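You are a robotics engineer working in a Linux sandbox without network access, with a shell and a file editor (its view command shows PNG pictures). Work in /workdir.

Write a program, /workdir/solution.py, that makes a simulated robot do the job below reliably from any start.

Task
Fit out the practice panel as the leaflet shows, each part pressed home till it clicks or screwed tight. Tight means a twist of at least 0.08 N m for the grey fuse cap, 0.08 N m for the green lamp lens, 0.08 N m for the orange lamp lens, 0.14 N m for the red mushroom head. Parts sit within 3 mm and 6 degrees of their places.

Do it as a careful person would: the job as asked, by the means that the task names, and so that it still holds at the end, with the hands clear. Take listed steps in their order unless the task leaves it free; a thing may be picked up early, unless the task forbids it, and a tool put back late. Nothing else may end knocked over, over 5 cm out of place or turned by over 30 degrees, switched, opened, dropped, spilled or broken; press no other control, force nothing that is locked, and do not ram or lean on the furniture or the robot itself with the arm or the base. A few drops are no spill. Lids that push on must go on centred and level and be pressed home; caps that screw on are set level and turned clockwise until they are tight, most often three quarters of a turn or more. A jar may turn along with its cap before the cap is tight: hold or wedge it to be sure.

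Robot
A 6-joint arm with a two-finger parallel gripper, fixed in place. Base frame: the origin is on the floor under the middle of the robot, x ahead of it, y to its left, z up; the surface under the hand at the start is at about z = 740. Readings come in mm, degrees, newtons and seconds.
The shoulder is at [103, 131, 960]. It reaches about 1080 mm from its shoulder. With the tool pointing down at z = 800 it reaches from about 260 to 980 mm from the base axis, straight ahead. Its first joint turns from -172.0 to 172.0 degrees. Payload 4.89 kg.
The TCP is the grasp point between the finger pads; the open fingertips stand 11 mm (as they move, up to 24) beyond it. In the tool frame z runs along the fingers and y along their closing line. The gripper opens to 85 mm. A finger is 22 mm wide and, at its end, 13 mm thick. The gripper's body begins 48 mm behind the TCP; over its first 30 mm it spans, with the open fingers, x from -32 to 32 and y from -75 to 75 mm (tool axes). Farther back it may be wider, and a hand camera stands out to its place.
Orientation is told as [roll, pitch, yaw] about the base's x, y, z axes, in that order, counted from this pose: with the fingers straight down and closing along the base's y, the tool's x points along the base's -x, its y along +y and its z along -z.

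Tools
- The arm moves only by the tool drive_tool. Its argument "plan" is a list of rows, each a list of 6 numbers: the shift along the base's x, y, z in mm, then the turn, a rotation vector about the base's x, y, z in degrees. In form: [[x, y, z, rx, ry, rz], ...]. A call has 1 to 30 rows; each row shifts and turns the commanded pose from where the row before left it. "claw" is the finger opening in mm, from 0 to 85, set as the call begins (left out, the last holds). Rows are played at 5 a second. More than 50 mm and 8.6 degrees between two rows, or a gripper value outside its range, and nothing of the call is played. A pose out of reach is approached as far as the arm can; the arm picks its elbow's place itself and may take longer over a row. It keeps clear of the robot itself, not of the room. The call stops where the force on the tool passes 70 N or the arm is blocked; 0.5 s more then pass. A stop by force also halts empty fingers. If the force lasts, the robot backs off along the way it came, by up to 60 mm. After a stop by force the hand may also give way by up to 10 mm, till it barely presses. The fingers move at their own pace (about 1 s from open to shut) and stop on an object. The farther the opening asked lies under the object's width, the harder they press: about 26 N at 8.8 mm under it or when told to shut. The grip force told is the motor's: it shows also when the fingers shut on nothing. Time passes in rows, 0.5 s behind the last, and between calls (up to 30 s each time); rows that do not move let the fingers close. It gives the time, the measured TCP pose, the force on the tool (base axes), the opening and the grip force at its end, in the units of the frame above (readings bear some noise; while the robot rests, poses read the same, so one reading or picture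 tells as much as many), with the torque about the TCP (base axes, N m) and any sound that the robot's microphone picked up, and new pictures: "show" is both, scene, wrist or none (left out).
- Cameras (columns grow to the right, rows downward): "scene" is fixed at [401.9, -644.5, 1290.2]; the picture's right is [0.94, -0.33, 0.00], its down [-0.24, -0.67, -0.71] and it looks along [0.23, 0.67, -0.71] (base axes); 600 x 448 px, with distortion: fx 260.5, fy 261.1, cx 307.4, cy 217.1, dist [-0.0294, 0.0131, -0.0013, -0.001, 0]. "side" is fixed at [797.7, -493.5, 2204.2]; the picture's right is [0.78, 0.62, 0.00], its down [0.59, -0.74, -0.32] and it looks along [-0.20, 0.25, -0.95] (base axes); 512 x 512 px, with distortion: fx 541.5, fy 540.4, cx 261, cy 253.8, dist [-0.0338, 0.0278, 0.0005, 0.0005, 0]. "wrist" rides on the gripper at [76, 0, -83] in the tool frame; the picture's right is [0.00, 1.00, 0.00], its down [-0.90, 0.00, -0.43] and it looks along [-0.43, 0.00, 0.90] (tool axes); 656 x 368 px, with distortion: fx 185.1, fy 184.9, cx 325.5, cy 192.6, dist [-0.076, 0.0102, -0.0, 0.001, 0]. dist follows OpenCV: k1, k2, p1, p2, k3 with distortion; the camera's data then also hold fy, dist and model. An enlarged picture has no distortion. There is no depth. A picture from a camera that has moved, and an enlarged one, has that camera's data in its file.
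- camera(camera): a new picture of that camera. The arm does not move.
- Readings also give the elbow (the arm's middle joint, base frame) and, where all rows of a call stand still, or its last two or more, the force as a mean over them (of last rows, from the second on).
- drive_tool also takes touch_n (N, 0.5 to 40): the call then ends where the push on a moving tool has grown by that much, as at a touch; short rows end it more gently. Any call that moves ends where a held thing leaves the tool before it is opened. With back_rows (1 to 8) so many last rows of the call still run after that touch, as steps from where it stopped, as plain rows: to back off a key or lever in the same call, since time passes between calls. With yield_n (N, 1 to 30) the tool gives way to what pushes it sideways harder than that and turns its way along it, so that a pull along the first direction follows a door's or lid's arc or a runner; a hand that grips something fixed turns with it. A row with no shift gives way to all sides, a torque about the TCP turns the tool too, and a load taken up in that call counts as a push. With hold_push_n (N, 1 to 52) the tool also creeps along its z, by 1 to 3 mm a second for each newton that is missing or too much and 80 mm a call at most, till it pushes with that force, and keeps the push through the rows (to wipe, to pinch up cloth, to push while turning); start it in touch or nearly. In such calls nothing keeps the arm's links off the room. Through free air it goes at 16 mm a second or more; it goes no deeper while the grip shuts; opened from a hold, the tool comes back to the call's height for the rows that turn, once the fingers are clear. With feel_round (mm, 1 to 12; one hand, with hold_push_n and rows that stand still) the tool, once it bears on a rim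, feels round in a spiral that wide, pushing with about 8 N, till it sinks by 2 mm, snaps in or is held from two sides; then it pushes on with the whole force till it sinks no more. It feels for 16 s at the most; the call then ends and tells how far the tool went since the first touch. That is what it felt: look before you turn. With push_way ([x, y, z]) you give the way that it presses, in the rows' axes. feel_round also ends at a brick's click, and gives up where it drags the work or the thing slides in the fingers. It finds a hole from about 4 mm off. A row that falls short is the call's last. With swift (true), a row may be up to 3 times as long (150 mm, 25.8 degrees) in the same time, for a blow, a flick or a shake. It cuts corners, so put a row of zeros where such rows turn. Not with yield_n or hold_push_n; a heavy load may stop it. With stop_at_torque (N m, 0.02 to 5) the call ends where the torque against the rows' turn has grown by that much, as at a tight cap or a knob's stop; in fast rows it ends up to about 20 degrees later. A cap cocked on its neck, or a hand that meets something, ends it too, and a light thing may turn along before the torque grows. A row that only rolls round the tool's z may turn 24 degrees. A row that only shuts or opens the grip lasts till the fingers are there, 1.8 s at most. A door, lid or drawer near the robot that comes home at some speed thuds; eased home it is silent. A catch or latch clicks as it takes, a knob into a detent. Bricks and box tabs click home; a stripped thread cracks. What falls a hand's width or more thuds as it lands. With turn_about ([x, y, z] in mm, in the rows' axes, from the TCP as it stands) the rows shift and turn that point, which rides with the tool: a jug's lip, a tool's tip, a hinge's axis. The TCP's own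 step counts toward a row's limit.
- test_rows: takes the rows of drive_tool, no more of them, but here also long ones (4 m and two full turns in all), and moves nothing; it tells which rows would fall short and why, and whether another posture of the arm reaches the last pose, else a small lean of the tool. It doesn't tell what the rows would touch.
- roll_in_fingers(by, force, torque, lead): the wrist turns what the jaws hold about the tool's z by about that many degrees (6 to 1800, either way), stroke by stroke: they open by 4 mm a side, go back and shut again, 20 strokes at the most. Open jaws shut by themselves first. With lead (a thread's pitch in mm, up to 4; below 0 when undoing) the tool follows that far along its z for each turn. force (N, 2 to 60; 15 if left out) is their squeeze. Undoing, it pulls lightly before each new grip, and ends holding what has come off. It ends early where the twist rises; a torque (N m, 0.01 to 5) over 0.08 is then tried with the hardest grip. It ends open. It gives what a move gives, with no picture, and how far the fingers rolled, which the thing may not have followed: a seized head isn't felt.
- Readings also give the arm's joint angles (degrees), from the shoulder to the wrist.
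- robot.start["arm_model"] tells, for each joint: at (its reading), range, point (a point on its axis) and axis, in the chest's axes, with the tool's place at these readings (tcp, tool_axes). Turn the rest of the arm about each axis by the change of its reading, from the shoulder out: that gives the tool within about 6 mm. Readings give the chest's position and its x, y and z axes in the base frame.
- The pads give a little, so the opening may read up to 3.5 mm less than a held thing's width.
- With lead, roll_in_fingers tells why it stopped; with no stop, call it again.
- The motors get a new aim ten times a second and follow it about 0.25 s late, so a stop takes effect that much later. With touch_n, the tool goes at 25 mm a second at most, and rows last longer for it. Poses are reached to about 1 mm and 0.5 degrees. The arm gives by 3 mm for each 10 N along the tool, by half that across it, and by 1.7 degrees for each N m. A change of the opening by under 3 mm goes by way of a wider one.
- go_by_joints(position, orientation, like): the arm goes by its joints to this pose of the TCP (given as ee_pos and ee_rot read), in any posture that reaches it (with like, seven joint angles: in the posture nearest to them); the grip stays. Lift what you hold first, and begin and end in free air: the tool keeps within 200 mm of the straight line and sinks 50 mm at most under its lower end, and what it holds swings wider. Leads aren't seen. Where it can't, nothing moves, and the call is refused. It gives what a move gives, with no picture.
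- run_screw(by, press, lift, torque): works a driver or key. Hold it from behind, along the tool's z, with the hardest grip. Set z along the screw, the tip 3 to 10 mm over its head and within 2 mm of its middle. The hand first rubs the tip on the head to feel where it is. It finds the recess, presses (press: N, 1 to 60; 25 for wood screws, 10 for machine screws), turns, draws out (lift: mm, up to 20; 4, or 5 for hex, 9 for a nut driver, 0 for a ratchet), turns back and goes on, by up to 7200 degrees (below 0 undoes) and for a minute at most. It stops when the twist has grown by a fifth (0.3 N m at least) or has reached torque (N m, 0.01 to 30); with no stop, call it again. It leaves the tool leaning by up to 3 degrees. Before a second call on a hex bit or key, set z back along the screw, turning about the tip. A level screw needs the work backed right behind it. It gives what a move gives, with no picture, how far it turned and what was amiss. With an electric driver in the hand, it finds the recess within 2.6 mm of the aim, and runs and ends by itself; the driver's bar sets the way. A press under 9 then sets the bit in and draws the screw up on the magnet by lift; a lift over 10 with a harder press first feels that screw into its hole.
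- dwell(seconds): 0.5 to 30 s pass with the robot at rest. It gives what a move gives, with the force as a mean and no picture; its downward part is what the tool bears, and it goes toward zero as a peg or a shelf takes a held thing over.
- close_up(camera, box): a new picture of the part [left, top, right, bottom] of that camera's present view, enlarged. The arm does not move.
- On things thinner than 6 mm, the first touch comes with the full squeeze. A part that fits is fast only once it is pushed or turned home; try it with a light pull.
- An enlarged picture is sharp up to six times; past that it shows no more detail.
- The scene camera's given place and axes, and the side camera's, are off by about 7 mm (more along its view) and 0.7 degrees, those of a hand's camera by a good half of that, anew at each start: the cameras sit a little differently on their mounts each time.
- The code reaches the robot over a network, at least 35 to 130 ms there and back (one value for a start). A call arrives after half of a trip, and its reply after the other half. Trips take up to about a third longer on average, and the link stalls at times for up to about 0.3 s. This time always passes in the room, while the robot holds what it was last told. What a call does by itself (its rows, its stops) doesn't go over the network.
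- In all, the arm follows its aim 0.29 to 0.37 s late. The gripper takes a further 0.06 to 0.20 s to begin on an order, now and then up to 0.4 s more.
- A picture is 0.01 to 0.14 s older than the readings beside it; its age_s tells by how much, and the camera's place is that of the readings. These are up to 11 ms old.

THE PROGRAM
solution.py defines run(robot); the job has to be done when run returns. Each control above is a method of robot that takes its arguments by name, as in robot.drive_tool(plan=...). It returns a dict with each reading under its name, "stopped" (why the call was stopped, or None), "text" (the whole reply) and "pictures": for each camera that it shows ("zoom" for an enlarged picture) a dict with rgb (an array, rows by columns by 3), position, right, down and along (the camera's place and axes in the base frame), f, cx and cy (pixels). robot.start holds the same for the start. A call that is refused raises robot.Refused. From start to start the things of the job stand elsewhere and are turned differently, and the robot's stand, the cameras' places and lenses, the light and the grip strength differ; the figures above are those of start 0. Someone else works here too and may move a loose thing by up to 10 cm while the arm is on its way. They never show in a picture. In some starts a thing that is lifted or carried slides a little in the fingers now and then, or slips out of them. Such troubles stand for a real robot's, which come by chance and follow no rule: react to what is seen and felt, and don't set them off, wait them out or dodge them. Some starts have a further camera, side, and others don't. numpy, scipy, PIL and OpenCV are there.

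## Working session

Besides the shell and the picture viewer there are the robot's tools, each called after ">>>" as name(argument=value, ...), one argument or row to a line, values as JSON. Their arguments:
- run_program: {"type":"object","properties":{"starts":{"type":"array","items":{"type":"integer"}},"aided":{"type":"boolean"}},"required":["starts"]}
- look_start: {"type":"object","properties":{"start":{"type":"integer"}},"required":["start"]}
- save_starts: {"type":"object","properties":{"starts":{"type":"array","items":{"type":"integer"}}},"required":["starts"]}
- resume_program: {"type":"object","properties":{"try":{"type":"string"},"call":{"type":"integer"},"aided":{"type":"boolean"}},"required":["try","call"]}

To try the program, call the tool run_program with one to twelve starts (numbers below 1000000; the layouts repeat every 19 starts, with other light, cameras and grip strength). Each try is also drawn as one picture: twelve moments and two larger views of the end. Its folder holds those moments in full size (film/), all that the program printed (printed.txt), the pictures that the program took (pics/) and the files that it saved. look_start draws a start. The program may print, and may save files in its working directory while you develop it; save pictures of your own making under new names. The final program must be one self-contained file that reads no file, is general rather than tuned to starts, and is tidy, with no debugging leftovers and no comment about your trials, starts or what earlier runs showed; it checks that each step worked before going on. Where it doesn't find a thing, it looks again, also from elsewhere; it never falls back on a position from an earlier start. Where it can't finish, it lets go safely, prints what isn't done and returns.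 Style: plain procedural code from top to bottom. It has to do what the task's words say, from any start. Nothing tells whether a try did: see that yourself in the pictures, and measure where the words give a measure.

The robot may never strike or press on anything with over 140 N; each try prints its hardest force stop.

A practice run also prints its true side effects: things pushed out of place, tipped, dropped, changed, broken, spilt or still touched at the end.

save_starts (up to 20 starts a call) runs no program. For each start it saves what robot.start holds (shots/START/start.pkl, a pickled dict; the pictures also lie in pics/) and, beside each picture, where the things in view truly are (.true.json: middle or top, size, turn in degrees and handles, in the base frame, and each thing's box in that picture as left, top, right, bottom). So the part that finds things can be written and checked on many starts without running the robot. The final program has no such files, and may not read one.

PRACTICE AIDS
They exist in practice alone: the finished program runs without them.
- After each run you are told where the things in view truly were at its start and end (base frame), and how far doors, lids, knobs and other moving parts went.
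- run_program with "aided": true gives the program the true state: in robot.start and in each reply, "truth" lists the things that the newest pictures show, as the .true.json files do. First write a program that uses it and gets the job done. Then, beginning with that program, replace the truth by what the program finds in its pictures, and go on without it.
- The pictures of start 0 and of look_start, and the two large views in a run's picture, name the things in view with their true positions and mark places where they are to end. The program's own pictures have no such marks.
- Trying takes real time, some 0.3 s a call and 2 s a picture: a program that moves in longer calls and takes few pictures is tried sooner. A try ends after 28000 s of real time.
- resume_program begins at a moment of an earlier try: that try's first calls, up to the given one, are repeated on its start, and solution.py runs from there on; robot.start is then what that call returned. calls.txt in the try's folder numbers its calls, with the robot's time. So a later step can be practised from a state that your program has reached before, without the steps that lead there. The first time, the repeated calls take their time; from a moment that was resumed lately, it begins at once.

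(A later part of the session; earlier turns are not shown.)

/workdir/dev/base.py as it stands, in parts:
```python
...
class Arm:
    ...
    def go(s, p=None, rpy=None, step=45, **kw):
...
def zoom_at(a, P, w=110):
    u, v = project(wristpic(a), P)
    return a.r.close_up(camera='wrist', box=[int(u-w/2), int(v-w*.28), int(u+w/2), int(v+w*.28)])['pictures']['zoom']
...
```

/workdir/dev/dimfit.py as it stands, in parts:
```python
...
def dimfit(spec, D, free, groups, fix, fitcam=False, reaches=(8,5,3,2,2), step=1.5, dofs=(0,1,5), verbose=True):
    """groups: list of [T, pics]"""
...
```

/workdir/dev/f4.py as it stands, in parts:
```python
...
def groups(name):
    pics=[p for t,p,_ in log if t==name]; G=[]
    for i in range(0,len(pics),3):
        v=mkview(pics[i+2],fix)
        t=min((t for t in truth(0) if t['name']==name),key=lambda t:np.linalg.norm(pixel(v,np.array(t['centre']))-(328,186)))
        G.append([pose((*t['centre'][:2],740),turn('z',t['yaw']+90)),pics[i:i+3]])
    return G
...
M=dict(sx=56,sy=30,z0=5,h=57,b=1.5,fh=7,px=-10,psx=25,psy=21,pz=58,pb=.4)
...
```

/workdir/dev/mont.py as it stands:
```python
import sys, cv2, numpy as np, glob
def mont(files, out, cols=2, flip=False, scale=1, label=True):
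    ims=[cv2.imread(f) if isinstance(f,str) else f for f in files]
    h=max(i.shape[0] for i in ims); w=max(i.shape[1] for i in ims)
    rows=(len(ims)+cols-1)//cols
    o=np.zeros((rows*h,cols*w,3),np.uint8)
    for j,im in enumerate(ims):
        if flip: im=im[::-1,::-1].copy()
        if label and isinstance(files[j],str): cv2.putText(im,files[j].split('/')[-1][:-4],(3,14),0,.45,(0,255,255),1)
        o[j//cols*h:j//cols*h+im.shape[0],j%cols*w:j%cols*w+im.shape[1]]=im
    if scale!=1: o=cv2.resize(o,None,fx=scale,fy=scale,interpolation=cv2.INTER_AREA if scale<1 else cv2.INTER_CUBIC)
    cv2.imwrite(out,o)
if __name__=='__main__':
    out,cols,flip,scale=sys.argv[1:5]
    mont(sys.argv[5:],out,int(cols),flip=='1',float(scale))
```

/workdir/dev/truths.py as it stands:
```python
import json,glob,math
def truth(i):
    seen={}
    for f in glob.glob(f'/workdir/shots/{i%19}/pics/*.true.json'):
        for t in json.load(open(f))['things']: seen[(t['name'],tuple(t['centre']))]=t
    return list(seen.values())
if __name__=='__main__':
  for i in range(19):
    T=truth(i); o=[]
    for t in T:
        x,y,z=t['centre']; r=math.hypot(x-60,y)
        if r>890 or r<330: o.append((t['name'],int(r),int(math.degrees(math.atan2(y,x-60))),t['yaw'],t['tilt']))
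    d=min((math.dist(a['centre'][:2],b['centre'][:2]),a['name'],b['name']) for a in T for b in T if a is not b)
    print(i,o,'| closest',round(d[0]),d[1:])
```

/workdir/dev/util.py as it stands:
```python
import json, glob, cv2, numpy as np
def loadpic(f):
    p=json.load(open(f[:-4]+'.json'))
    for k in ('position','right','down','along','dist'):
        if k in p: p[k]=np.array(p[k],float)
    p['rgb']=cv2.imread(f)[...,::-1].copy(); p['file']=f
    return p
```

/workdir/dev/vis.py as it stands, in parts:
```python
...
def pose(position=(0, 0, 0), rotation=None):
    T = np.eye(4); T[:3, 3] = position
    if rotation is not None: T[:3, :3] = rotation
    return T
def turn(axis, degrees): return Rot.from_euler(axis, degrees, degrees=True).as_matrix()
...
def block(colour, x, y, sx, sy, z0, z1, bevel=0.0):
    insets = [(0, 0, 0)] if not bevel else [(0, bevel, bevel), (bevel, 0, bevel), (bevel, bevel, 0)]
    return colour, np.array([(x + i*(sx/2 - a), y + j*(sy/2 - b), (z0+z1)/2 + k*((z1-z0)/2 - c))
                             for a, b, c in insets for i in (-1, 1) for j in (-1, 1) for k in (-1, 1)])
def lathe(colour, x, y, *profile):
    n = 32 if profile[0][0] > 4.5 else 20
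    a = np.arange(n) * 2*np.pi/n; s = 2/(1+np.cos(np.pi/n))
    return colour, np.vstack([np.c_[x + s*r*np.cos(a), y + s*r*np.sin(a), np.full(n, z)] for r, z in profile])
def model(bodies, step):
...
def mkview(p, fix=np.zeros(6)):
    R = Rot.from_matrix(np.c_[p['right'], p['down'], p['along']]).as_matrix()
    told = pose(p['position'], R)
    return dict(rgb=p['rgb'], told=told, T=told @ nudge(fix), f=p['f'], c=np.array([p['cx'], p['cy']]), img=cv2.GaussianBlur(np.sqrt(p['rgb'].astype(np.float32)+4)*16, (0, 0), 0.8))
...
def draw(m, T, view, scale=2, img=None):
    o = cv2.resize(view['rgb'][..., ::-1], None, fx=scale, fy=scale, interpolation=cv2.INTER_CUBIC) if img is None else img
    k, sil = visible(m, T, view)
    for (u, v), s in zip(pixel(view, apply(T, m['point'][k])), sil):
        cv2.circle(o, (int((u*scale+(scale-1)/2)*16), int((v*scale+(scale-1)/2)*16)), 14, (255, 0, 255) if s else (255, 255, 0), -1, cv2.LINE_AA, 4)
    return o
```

View /workdir/pics/a.png

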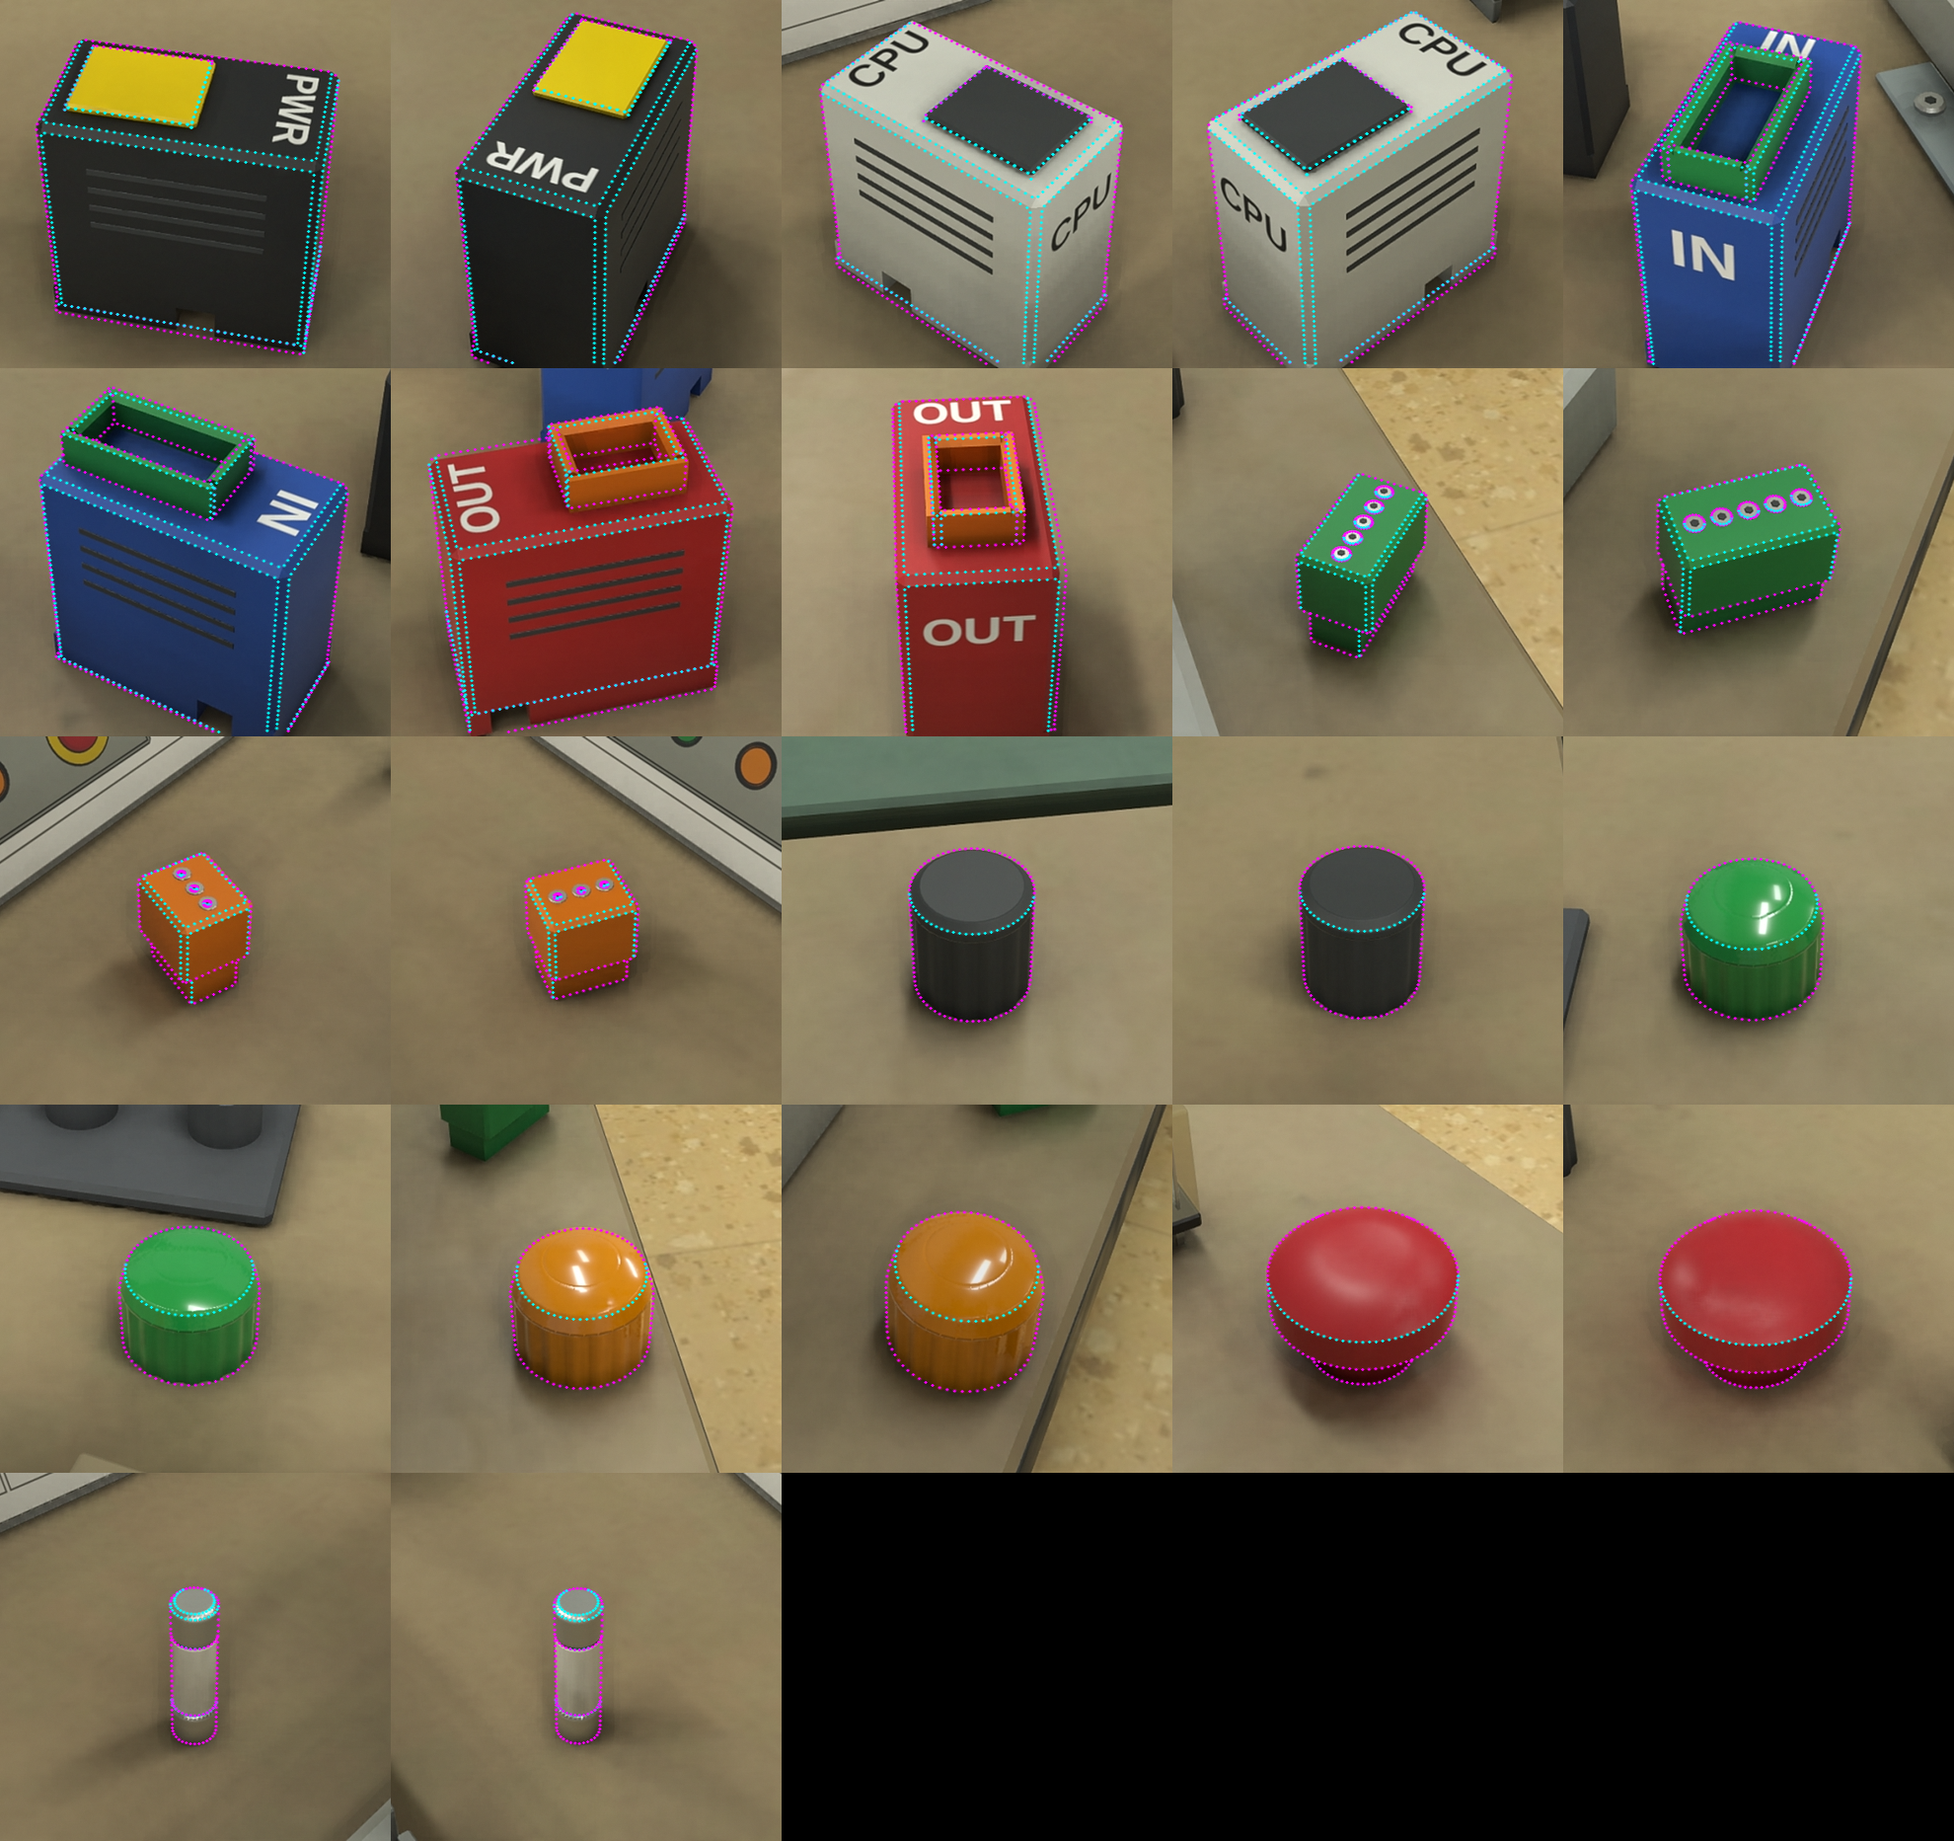

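```bash
cd /workdir; cat > dev/f5.py <<'EOF'
import sys; sys.path.insert(0,'dev')
from f4 import *
def relay(D): return [block('d',0,0,D['sx'],D['sy'],D['z0'],D['z1']),block('l',0,D['yy'],D['yx'],D['ysy'],D['z1'],D['yz'])]
def case(D): return [block('g',0,0,D['sx'],D['sy'],D['z1'],D['h'])]
D=dict(sx=28,sy=21,z0=5,z1=8,h=41,yy=0,yx=20,ysy=12,yz=33)
G=groups('clear relay')
out=[]
for T,pics in G:
    T[0,3]-=1.1
    for p in pics:
        v=mkview(p,fix); o=cv2.resize(v['rgb'][...,::-1],None,fx=1.5,fy=1.5,interpolation=cv2.INTER_CUBIC)
        o=np.clip(o*1.5-30,0,255).astype(np.uint8)
        out.append(o[70:-70,270:-270])
mont(out,'pics/a.png',5,True)
mont([p['rgb'][...,::-1] for t,p,_ in log if t in('cover','tray')],'pics/b.png',3,True)
EOF
python3 dev/f5.py
```

```text
(no output)
```

View /workdir/pics/a.png

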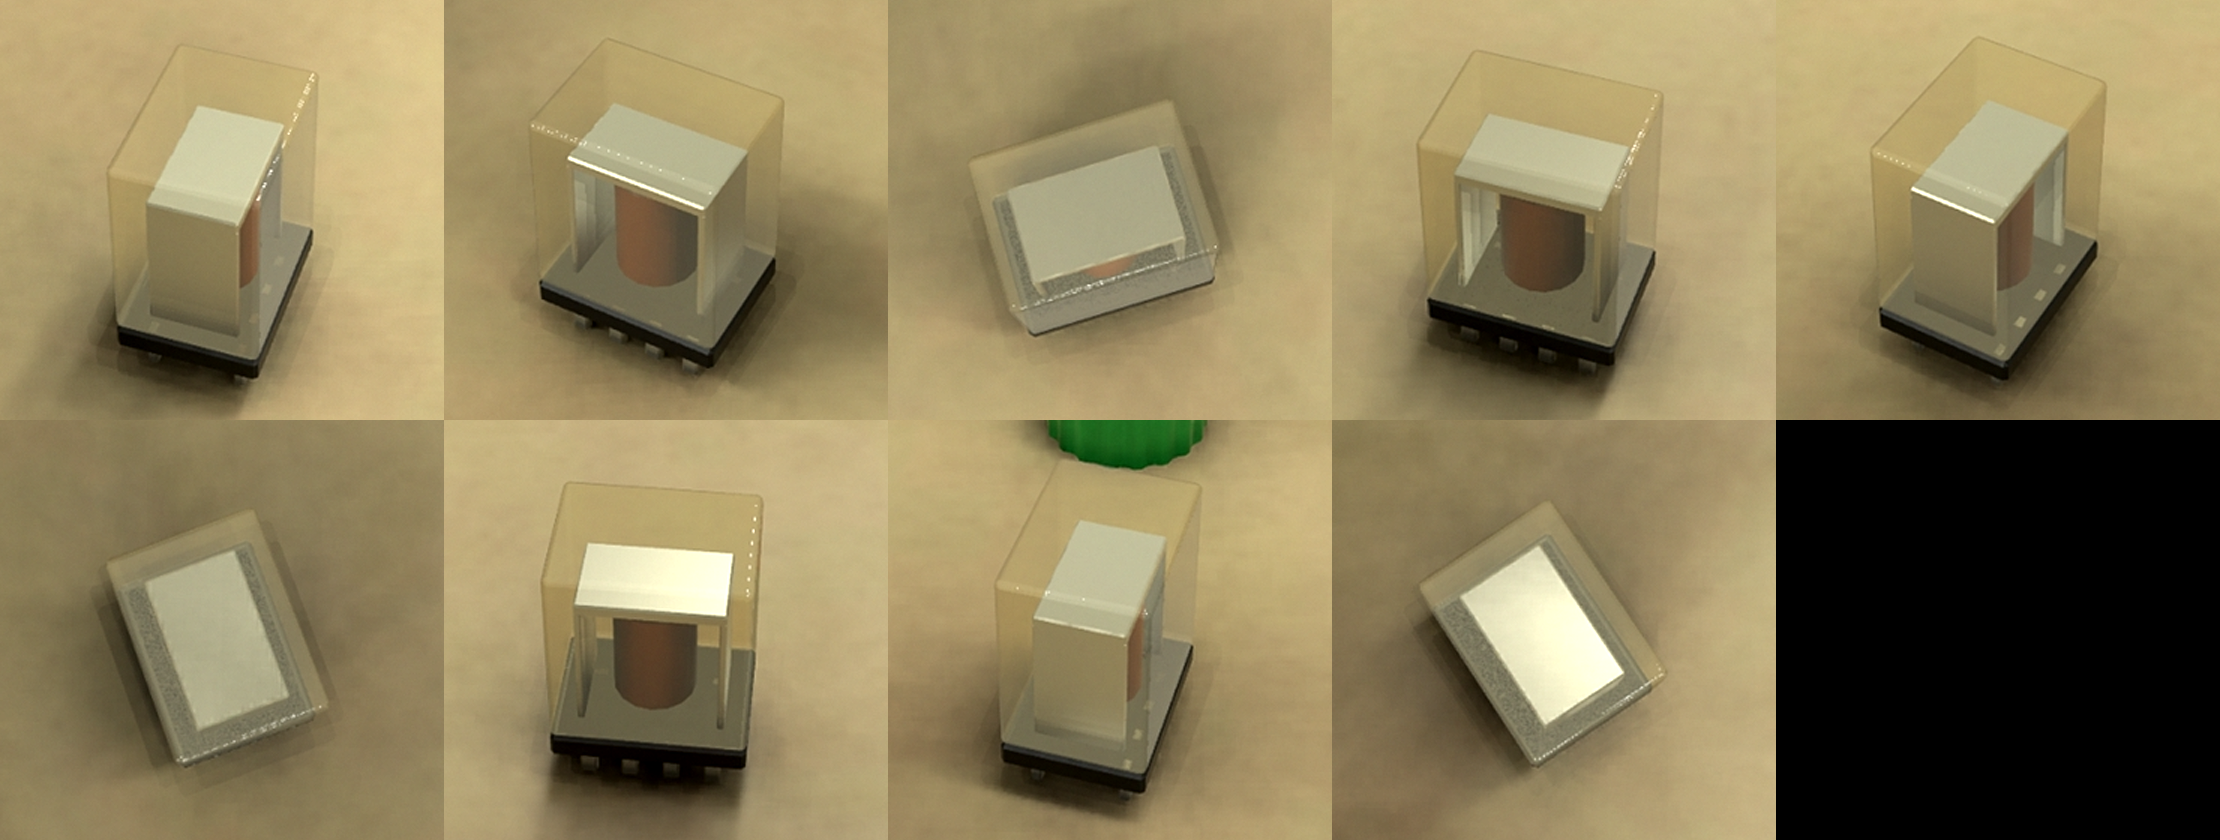

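View /workdir/pics/b.png

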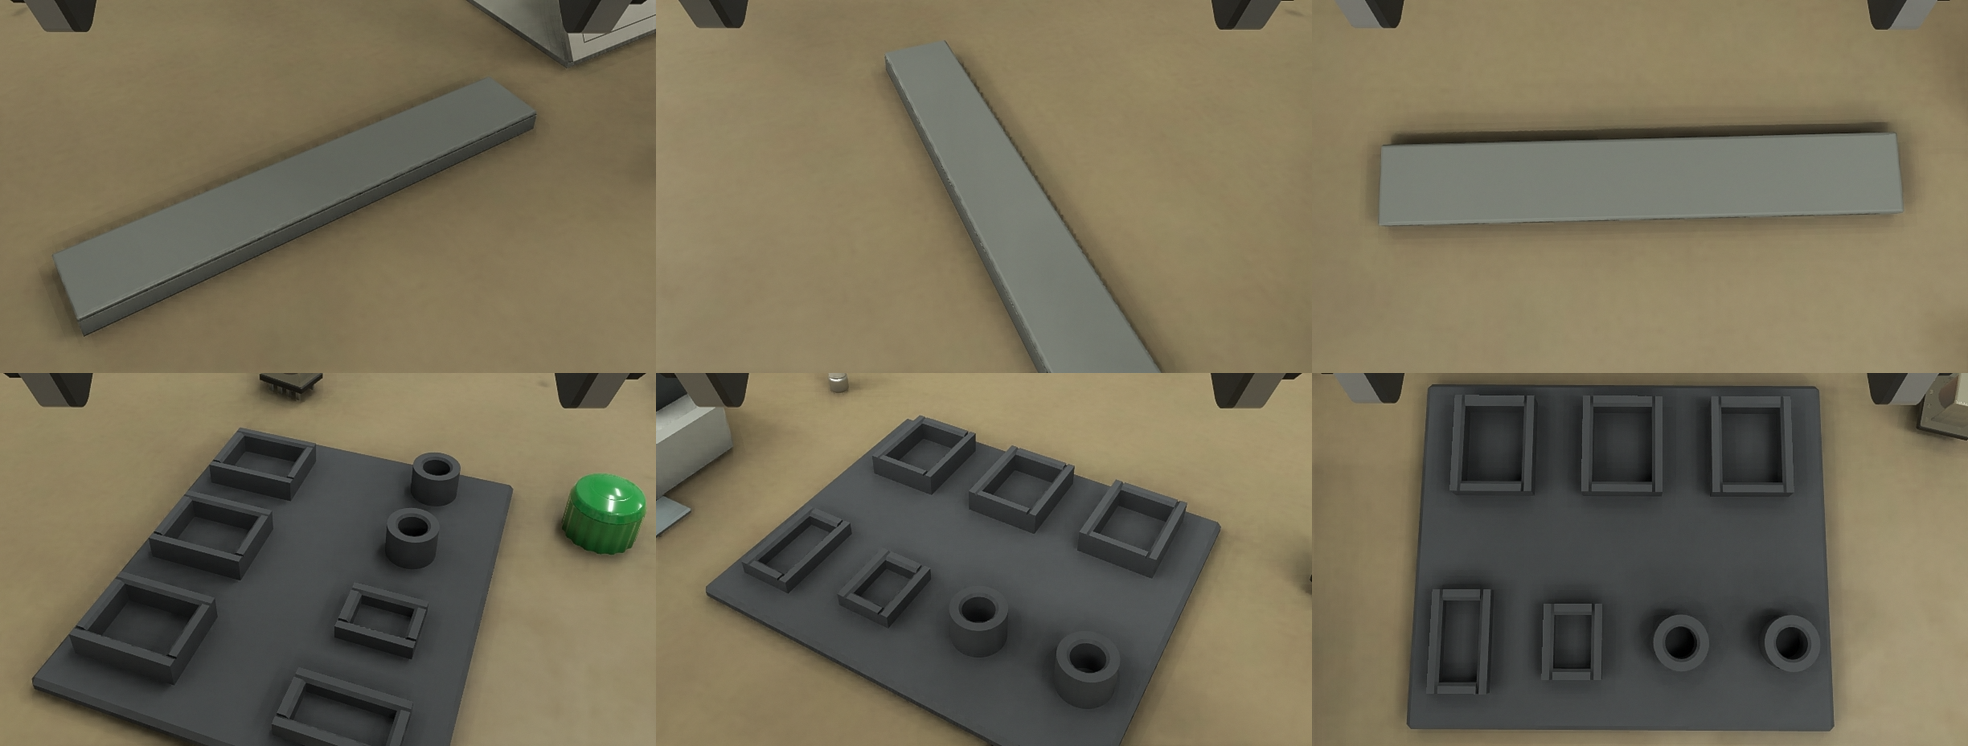

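```bash
cd /workdir; cat > dev/f6.py <<'EOF'
import sys; sys.path.insert(0,'dev')
from f4 import *
from util import loadpic
def back(p,x,y,z,flip=True):
    v=mkview(p,fix); u=np.array([655-x%656,372-y%373.]) if flip else np.array([x,y]); d=v['T'][:3,:3]@np.r_[(u-v['c'])/v['f'],1]; return v['T'][:3,3]+d*(z-v['T'][2,3])/d[2]
def relay(D): return [block('d',0,0,D['sx'],D['sy'],D['z0'],D['z1']),block('l',0,0,D['yx'],D['ysy'],D['yz']-D['t'],D['yz']),lathe('c',0,0,(D['r'],D['cz']),(D['r'],D['yz']-D['t']))]+[block('l',s*(D['lx']-D['t'])/2,0,D['t'],D['ysy'],D['lz'],D['yz']-D['t']) for s in (-1,1)]
D=dict(sx=28,sy=21,z0=6,z1=9,h=41,yx=22,ysy=13,yz=33,t=1.5,r=5.5,cz=11,lx=21,lz=10)
G=groups('clear relay')
for g in G: g[0][0,3]-=1.1
D,_=dimfit(relay,D,list(D),G,fix,reaches=(10,6,4,3,2),verbose=False)
m=model(relay(D),1.5); out=[draw(m,G[i][0],mkview(G[i][1][j],fix),2)[80:-80,400:-400] for i,j in ((0,0),(0,1),(1,0),(2,0))]
dimfit(lambda D:[block('g',0,0,D['sx'],D['sy'],9,D['h'],D['b'])],dict(sx=28,sy=21,h=41,b=.6),['sx','sy','h','b'],G,fix,reaches=(4,3,2),verbose=False,dofs=())
mont(out,'pics/a.png',4,True)
cp=[p for t,p,_ in log if t=='cover']; c=np.array([back(cp[2],*q,748) for q in ((1381,146),(1895,133),(1902,211),(1380,225))]); print(c.round(1))
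G=[[pose((*c.mean(0)[:2],740),turn('z',np.degrees(np.arctan2(*(c[1]-c[0])[1::-1]))+90)),cp]]
dimfit(lambda D:[block('g',0,0,D['sx'],D['sy'],-1,D['h'],D['b'])],dict(sx=31,sy=200,h=8,b=.6),['sx','sy','h','b'],G,fix,reaches=(8,4,3,2),verbose=False)
tp=[p for t,p,_ in log if t=='tray']; c=np.array([back(tp[2],*q,746) for q in ((1428,385),(1818,387),(1834,730),(1407,728))]); print(c.round(1)); c0=c.mean(0)
for q in ((1494,443),(1622,443),(1752,443),(1459,640),(1572,640)): print((back(tp[2],*q,754)-c0).round(1))
for q in ((1680,642),(1791,642)): print((back(tp[2],*q,760)-c0).round(1))
def tray(D):
    return [block('d',0,0,D['sx'],D['sy'],-2,6,D['b'])]+[block('d',D['rx'],y*D['ry']+D['ry0'],D['rsx'],D['rsy'],6,D['rz']) for y in (-1,0,1)]+[block('d',D['tx'],D['ty1'],D['tsx1'],D['tsy'],6,D['tz']),block('d',D['tx'],D['ty2'],D['tsx2'],D['tsy'],6,D['tz'])]+[lathe('d',D['tx'],D[k],(D['r'],6),(D['r'],D['z'])) for k in ('f1','f2')]
D=dict(sx=136,sy=160,b=1.5,rx=42,ry=50,ry0=0,rsx=38,rsy=31,rz=14,tx=-35,ty1=60,ty2=20,tsx1=38,tsx2=28,tsy=21,tz=12,r=9.5,z=20,f1=-20,f2=-60)
G=[[pose((*c0[:2],740)),tp]]
D,_=dimfit(tray,D,list(D),G,fix,reaches=(10,6,4,3,2),verbose=False)
m=model(tray(D),2); out=[draw(m,G[0][0],mkview(p,fix),1) for p in tp]
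mont(out,'pics/b.png',3,True)
# leaflet corners
def tri(obs):
    A=np.zeros((3,3)); b=np.zeros(3)
    for v,u in obs:
        d=v['T'][:3,:3]@np.r_[(np.array(u)-v['c'])/v['f'],1]; d/=np.linalg.norm(d); M=np.eye(3)-np.outer(d,d); A+=M; b+=M@v['T'][:3,3]
    return np.linalg.solve(A,b)
p=loadpic('runs/004_start0/pics/002_zoom.png')
print('leaf bottom',back(p,0,283,740),back(p,655,338,740), back(loadpic('runs/004_start0/pics/003_zoom.png'),1205,370,740))
mont(['runs/003_start0/pics/009_zoom.png','runs/003_start0/pics/001_wrist.png'],'pics/c.png',2)
EOF
python3 dev/f6.py
```

```text
{'sx': 27.95, 'sy': 20.84, 'z0': 7.08, 'z1': 9.79, 'h': 41.0, 'yx': 20.61, 'ysy': 12.78, 'yz': 32.65, 't': 0.04, 'r': 5.87, 'cz': 12.9, 'lx': 19.25, 'lz': 10.15}
[ 833.05 -313.67  740.  ] 91.43
[ 663.9  -445.68  740.  ] 166.73
[ 419.29 -388.31  740.  ] 171.0
{'sx': 27.79, 'sy': 20.75, 'h': 40.7, 'b': 0.21}
[ 833.05 -313.67  740.  ] 91.43
[ 663.9  -445.68  740.  ] 166.73
[ 419.29 -388.31  740.  ] 171.0
[[775.4 459.8 748. ]
 [781.6 259.6 748. ]
 [751.5 258.9 748. ]
 [745.  457.9 748. ]]
{'sx': 30.74, 'sy': 199.38, 'h': 8.99, 'b': 0.02}
[763.57 358.95 740.  ] 1.75
[[ 670.1 -236.2  746. ]
 [ 670.  -394.5  746. ]
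 [ 537.  -394.6  746. ]
 [ 536.9 -236.4  746. ]]
[40.4 49.7  8. ]
[40.6  0.1  8. ]
[ 40.8 -50.3   8. ]
[-34.4  59.4   8. ]
[-34.2  17.8   8. ]
[-34.6 -21.5  14. ]
[-34.4 -61.4  14. ]
{'sx': 133.38, 'sy': 158.23, 'b': 0.28, 'rx': 40.74, 'ry': 49.97, 'ry0': 0.67, 'rsx': 38.07, 'rsy': 31.1, 'rz': 15.66, 'tx': -34.23, 'ty1': 59.11, 'ty2': 20.26, 'tsx1': 38.03, 'tsx2': 27.61, 'tsy': 19.12, 'tz': 11.81, 'r': 9.99, 'z': 19.6, 'f1': -21.4, 'f2': -61.33}
[ 603.03 -315.83  740.  ] -0.05
leaf bottom [778.12958811 213.36941418 740.        ] [749.55679506 -70.93763221 740.        ] [ 734.35680835 -181.11263506  740.        ]
```

View /workdir/pics/a.png

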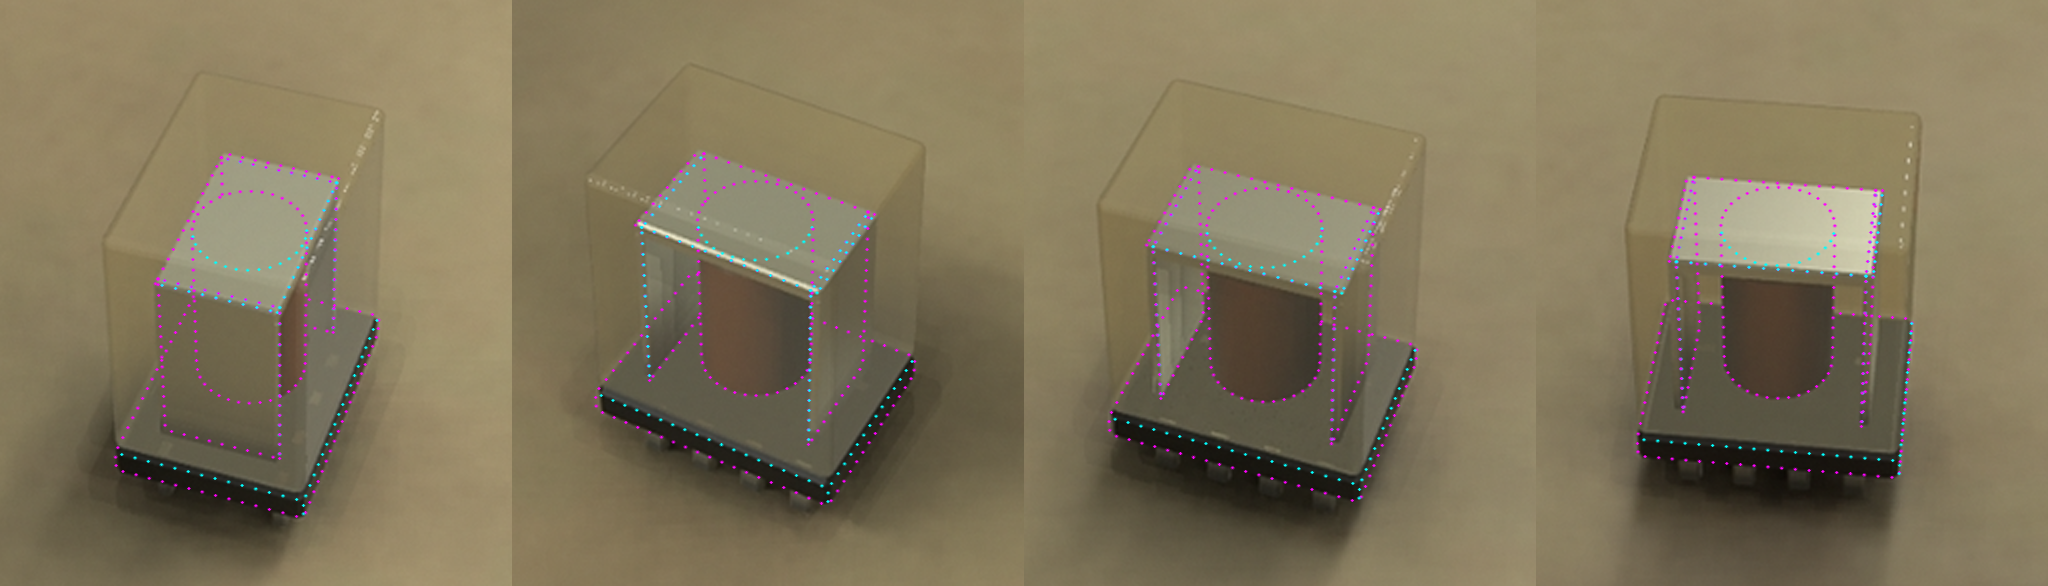

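View /workdir/pics/c.png

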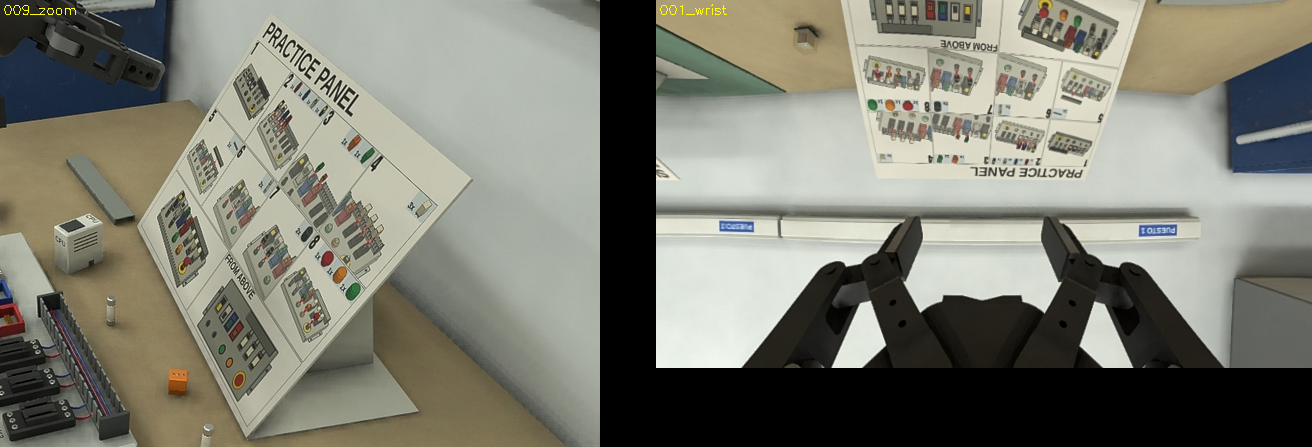

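```bash
cd /workdir; cat >> dev/base.py <<'EOF'
def show(tag, r):
    extra = {k: v for k, v in r.items() if k not in ('text','pictures','truth','t','ee_pos','ee_rot','force','ft_torque','gripper_width','finger_force','joint angles','elbow','chest position','chest axes','joints allow a turn about the tool\'s z of') and v is not None}
    print(tag, r['t'], r['ee_pos'], r['ee_rot'], 'F', r['force'], 'T', r['ft_torque'], 'w', r['gripper_width'], r['finger_force'], extra)
def drive(a, tag, plan, **kw):
    a.last = a.r.drive_tool(plan=[list(map(float, p)) for p in plan], **kw)
    if tag: show(tag, a.last)
    return a.last
def exact(a, p, rpy, **kw):
    a.go(p, rpy, **kw); drive(a, None, [[0]*6]*2)
    for _ in range(2):
        if np.linalg.norm(a.p - p) > .25: a.go(p, rpy)
def tip(w): return 11 + (np.sqrt(57.15**2 - (w/2-5)**2) - 43.1) * 13/14
EOF
cat dev/base.py > solution.py; cat >> solution.py <<'EOF'
PX, PY = 511.96, 29.92
def wrap(y, m): return (y + m/2) % m - m/2
def pick(a, x, y, yaw, w, ztip, open_extra=14):
    a.go([a.p[0], a.p[1], 930]); a.go([x, y, 930], [0, 0, yaw], claw=w+open_extra)
    z = 740 + ztip + tip(w)
    exact(a, [x, y, z], [0, 0, yaw]); show('at', a.last)
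    drive(a, 'grip', [[0]*6]*2, claw=0)
    a.go([x, y, 930]); show('up', a.last)
def put(a, x, y, yaw, w, ztip, zseat, depth, push=30):
    z = 740 + zseat + ztip + tip(w)
    a.go([x, y, 930], [0, 0, yaw])
    exact(a, [x, y, z + depth + 4], [0, 0, yaw]); print('seat z', round(z, 1)); show('over', a.last)
    zoom_at(a, [x, y, 740+zseat+depth+10], 170)
    drive(a, 'touch', [[0,0,-2,0,0,0]]*int(depth/2+5), touch_n=4)
    for i in range(12):
        r = drive(a, ' push', [[0,0,-1.5,0,0,0],[0]*6,[0]*6])
        if r['force'][2] > push: break
    drive(a, 'relax', [[0,0,r['force'][2]*.3,0,0,0],[0]*6])
    drive(a, 'pull', [[0,0,1.5,0,0,0],[0]*6,[0]*6])
    drive(a, 'back', [[0,0,-1.5,0,0,0],[0]*6])
    drive(a, 'open', [[0]*6]*2, claw=w+10)
    a.go([x, y, z+50]); zoom_at(a, [x, y, 740+zseat+depth+10], 130)
def run(robot):
    a = Arm(robot)
    for w in (85, 56, 30, 0):
        a.go([560, -450, 780], [0,0,0], claw=w)
        drive(a, 'table w%d' % w, [[0,0,-2,0,0,0]]*20, touch_n=3); a.go(a.p+[0,0,30])
    pick(a, 505.17, 309.76, -37.94+90, 56, 30); put(a, PX+15, PY+65, 90, 56, 30, 30, 14)
    pick(a, 416.18, 342.16, 93.51-90, 56, 30); put(a, PX+15, PY+15, -90, 56, 30, 30, 14)
    pick(a, 361.91, -145.29, 43.73-90, 30, 11); put(a, PX+7, PY+65, -90, 30, 11, 86, 8)
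    pick(a, 419.29, -388.31, 171-270, 28, 17); put(a, PX+20, PY-50, -90, 28, 17, 45, 7)
EOF
```

```text
(no output)
```

>>> run_program(
  starts=[0],
  aided=true,
)

```text
start 0: the program ran to its end; ended at 188 s after 144 calls; force stops 0; side effects: none; picture: runs/006_start0/film.png
truly, at the start (base frame, mm): white fuse middle [669.0, 47.0, 759.0], turned 164.0 degrees; white fuse middle [683.0, -182.0, 759.0], turned 109.0 degrees; black power module middle [581.0, 355.0, 769.0], turned 150.0 degrees; white processor module middle [675.0, 184.0, 769.0], turned -73.0 degrees; blue input module middle [506.0, 310.0, 772.0], turned -128.0 degrees; red output module middle [417.0, 342.0, 772.0], turned 3.0 degrees; green terminal block middle [363.0, -145.0, 752.0], turned -46.0 degrees; orange terminal block middle [695.0, -88.0, 752.0], turned -116.0 degrees; clear relay middle [834.0, -314.0, 760.0], turned 1.0 degrees; clear relay middle [665.0, -446.0, 760.0], turned 77.0 degrees; clear relay middle [420.0, -388.0, 760.0], turned 81.0 degrees; grey fuse cap middle [394.0, -237.0, 754.0], turned -31.0 degrees; grey fuse cap middle [461.0, -515.0, 754.0], turned -72.0 degrees; green lamp lens middle [500.0, -383.0, 751.0], turned -98.0 degrees; orange lamp lens middle [355.0, -67.0, 751.0], turned -99.0 degrees; red mushroom head middle [399.0, -327.0, 754.0], turned -75.0 degrees
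truly, at the end (base frame, mm): white fuse middle [669.0, 47.0, 759.0], turned 164.0 degrees; white fuse middle [683.0, -182.0, 759.0], turned 109.0 degrees; black power module middle [581.0, 355.0, 769.0], turned 150.0 degrees; white processor module middle [675.0, 184.0, 769.0], turned -73.0 degrees; blue input module middle [528.0, 95.0, 802.0], turned -90.0 degrees; red output module middle [528.0, 45.0, 802.0], turned -90.0 degrees; green terminal block middle [520.0, 95.0, 838.0], turned -90.0 degrees; orange terminal block middle [695.0, -88.0, 752.0], turned -116.0 degrees; clear relay middle [834.0, -314.0, 760.0], turned 1.0 degrees; clear relay middle [665.0, -446.0, 760.0], turned 77.0 degrees; clear relay middle [533.0, -20.0, 806.0], turned 90.0 degrees; grey fuse cap middle [394.0, -237.0, 754.0], turned -31.0 degrees; grey fuse cap middle [461.0, -515.0, 754.0], turned -72.0 degrees; green lamp lens middle [500.0, -383.0, 751.0], turned -98.0 degrees; orange lamp lens middle [355.0, -67.0, 751.0], turned -99.0 degrees; red mushroom head middle [399.0, -327.0, 754.0], turned -75.0 degrees
ow 4: the force on the tool changed by as much as was asked; the commanded pose now lies on the row's line, as far along as the tool got", 'stopped in row 4': "the force on the tool changed by as much as was asked; the commanded pose now lies on the row's line, as far along as the tool got"}
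 push 167.7 [532.3, -19.9, 832.8] [0.3, -0.1, -89.9] F [-0.4, 2.9, 1.9] T [0.11, 0.01, -0.02] w 27.7 25.6 {'mean force': [0.33, 2.83, 1.13]}
 push 168.9 [532.4, -19.7, 831.8] [0.2, -0.3, -89.9] F [-0.8, 1.0, 3.3] T [0.04, -0.01, -0.01] w 27.7 25.8 {'mean force': [-0.72, 1.19, 3.24]}
 push 170.2 [532.4, -19.8, 831.3] [0.3, -0.1, -89.9] F [-0.3, 2.9, 4.9] T [0.1, 0.0, 0.01] w 27.7 25.4 {'mean force': [-0.39, 3.05, 6.26]}
 push 171.5 [532.4, -19.8, 830.8] [0.3, -0.1, -89.9] F [-0.5, 2.9, 9.7] T [0.12, 0.0, 0.01] w 27.7 26.0 {'mean force': [-0.72, 3.66, 9.2]}
 push 172.7 [532.5, -19.9, 829.6] [0.3, -0.1, -89.9] F [-0.5, 3.9, 10.2] T [0.13, 0.02, 0.03] w 27.7 25.3 {'mean force': [-0.81, 3.64, 10.54]}
 push 174.0 [532.6, -19.9, 829.3] [0.3, -0.1, -89.9] F [-1.5, 3.4, 12.9] T [0.1, 0.05, -0.03] w 27.7 25.6 {'mean force': [-1.31, 3.81, 12.68]}
 push 175.2 [532.7, -20.0, 828.9] [0.3, -0.1, -89.9] F [-2.0, 4.2, 14.5] T [0.15, 0.07, 0.01] w 27.7 25.7 {'mean force': [-1.81, 4.09, 14.71]}
 push 176.5 [532.7, -19.9, 826.1] [0.4, -0.1, -89.9] F [-0.6, 4.5, 12.0] T [0.15, 0.01, -0.01] w 27.7 26.2 {'mean force': [-0.51, 3.6, 11.51], 'heard': 'snap'}
 push 177.7 [532.9, -19.8, 825.9] [0.1, -0.2, -89.9] F [-3.0, 2.3, 15.7] T [0.13, 0.21, 0.05] w 27.7 26.1 {'mean force': [-2.63, 2.2, 16.19]}
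 push 179.0 [532.9, -19.9, 825.9] [0.1, 0.0, -89.9] F [-3.3, 3.7, 19.0] T [0.17, 0.2, 0.02] w 27.7 25.7 {'mean force': [-2.74, 4.19, 18.66]}
 push 180.2 [533.0, -19.9, 825.8] [0.1, 0.0, -89.9] F [-2.4, 4.6, 20.8] T [0.22, 0.28, 0.01] w 27.7 25.5 {'mean force': [-2.99, 4.64, 21.27]}
 push 181.5 [533.1, -20.0, 825.7] [0.1, 0.0, -89.9] F [-4.8, 5.6, 26.8] T [0.2, 0.22, 0.01] w 27.7 25.6 {'mean force': [-4.63, 5.07, 26.41]}
relax 182.5 [533.0, -20.0, 825.7] [0.1, 0.0, -89.9] F [0.6, 2.8, 6.4] T [0.18, 0.08, -0.02] w 27.7 25.6 {}
pull 183.8 [533.0, -20.0, 825.7] [0.2, 0.0, -89.9] F [0.3, 2.9, 4.0] T [0.14, 0.06, 0.01] w 27.7 26.0 {'mean force': [0.39, 2.95, 3.24]}
back 184.8 [533.0, -20.0, 825.7] [0.2, 0.0, -89.9] F [-1.0, 3.2, 7.1] T [0.16, 0.05, -0.01] w 27.7 26.0 {}
open 186.5 [533.0, -19.9, 825.7] [0.1, 0.1, -89.9] F [-1.2, 0.8, 0.1] T [-0.01, -0.05, 0.0] w 38.0 0.0 {'mean force': [0.07, -0.03, 0.26]}
```

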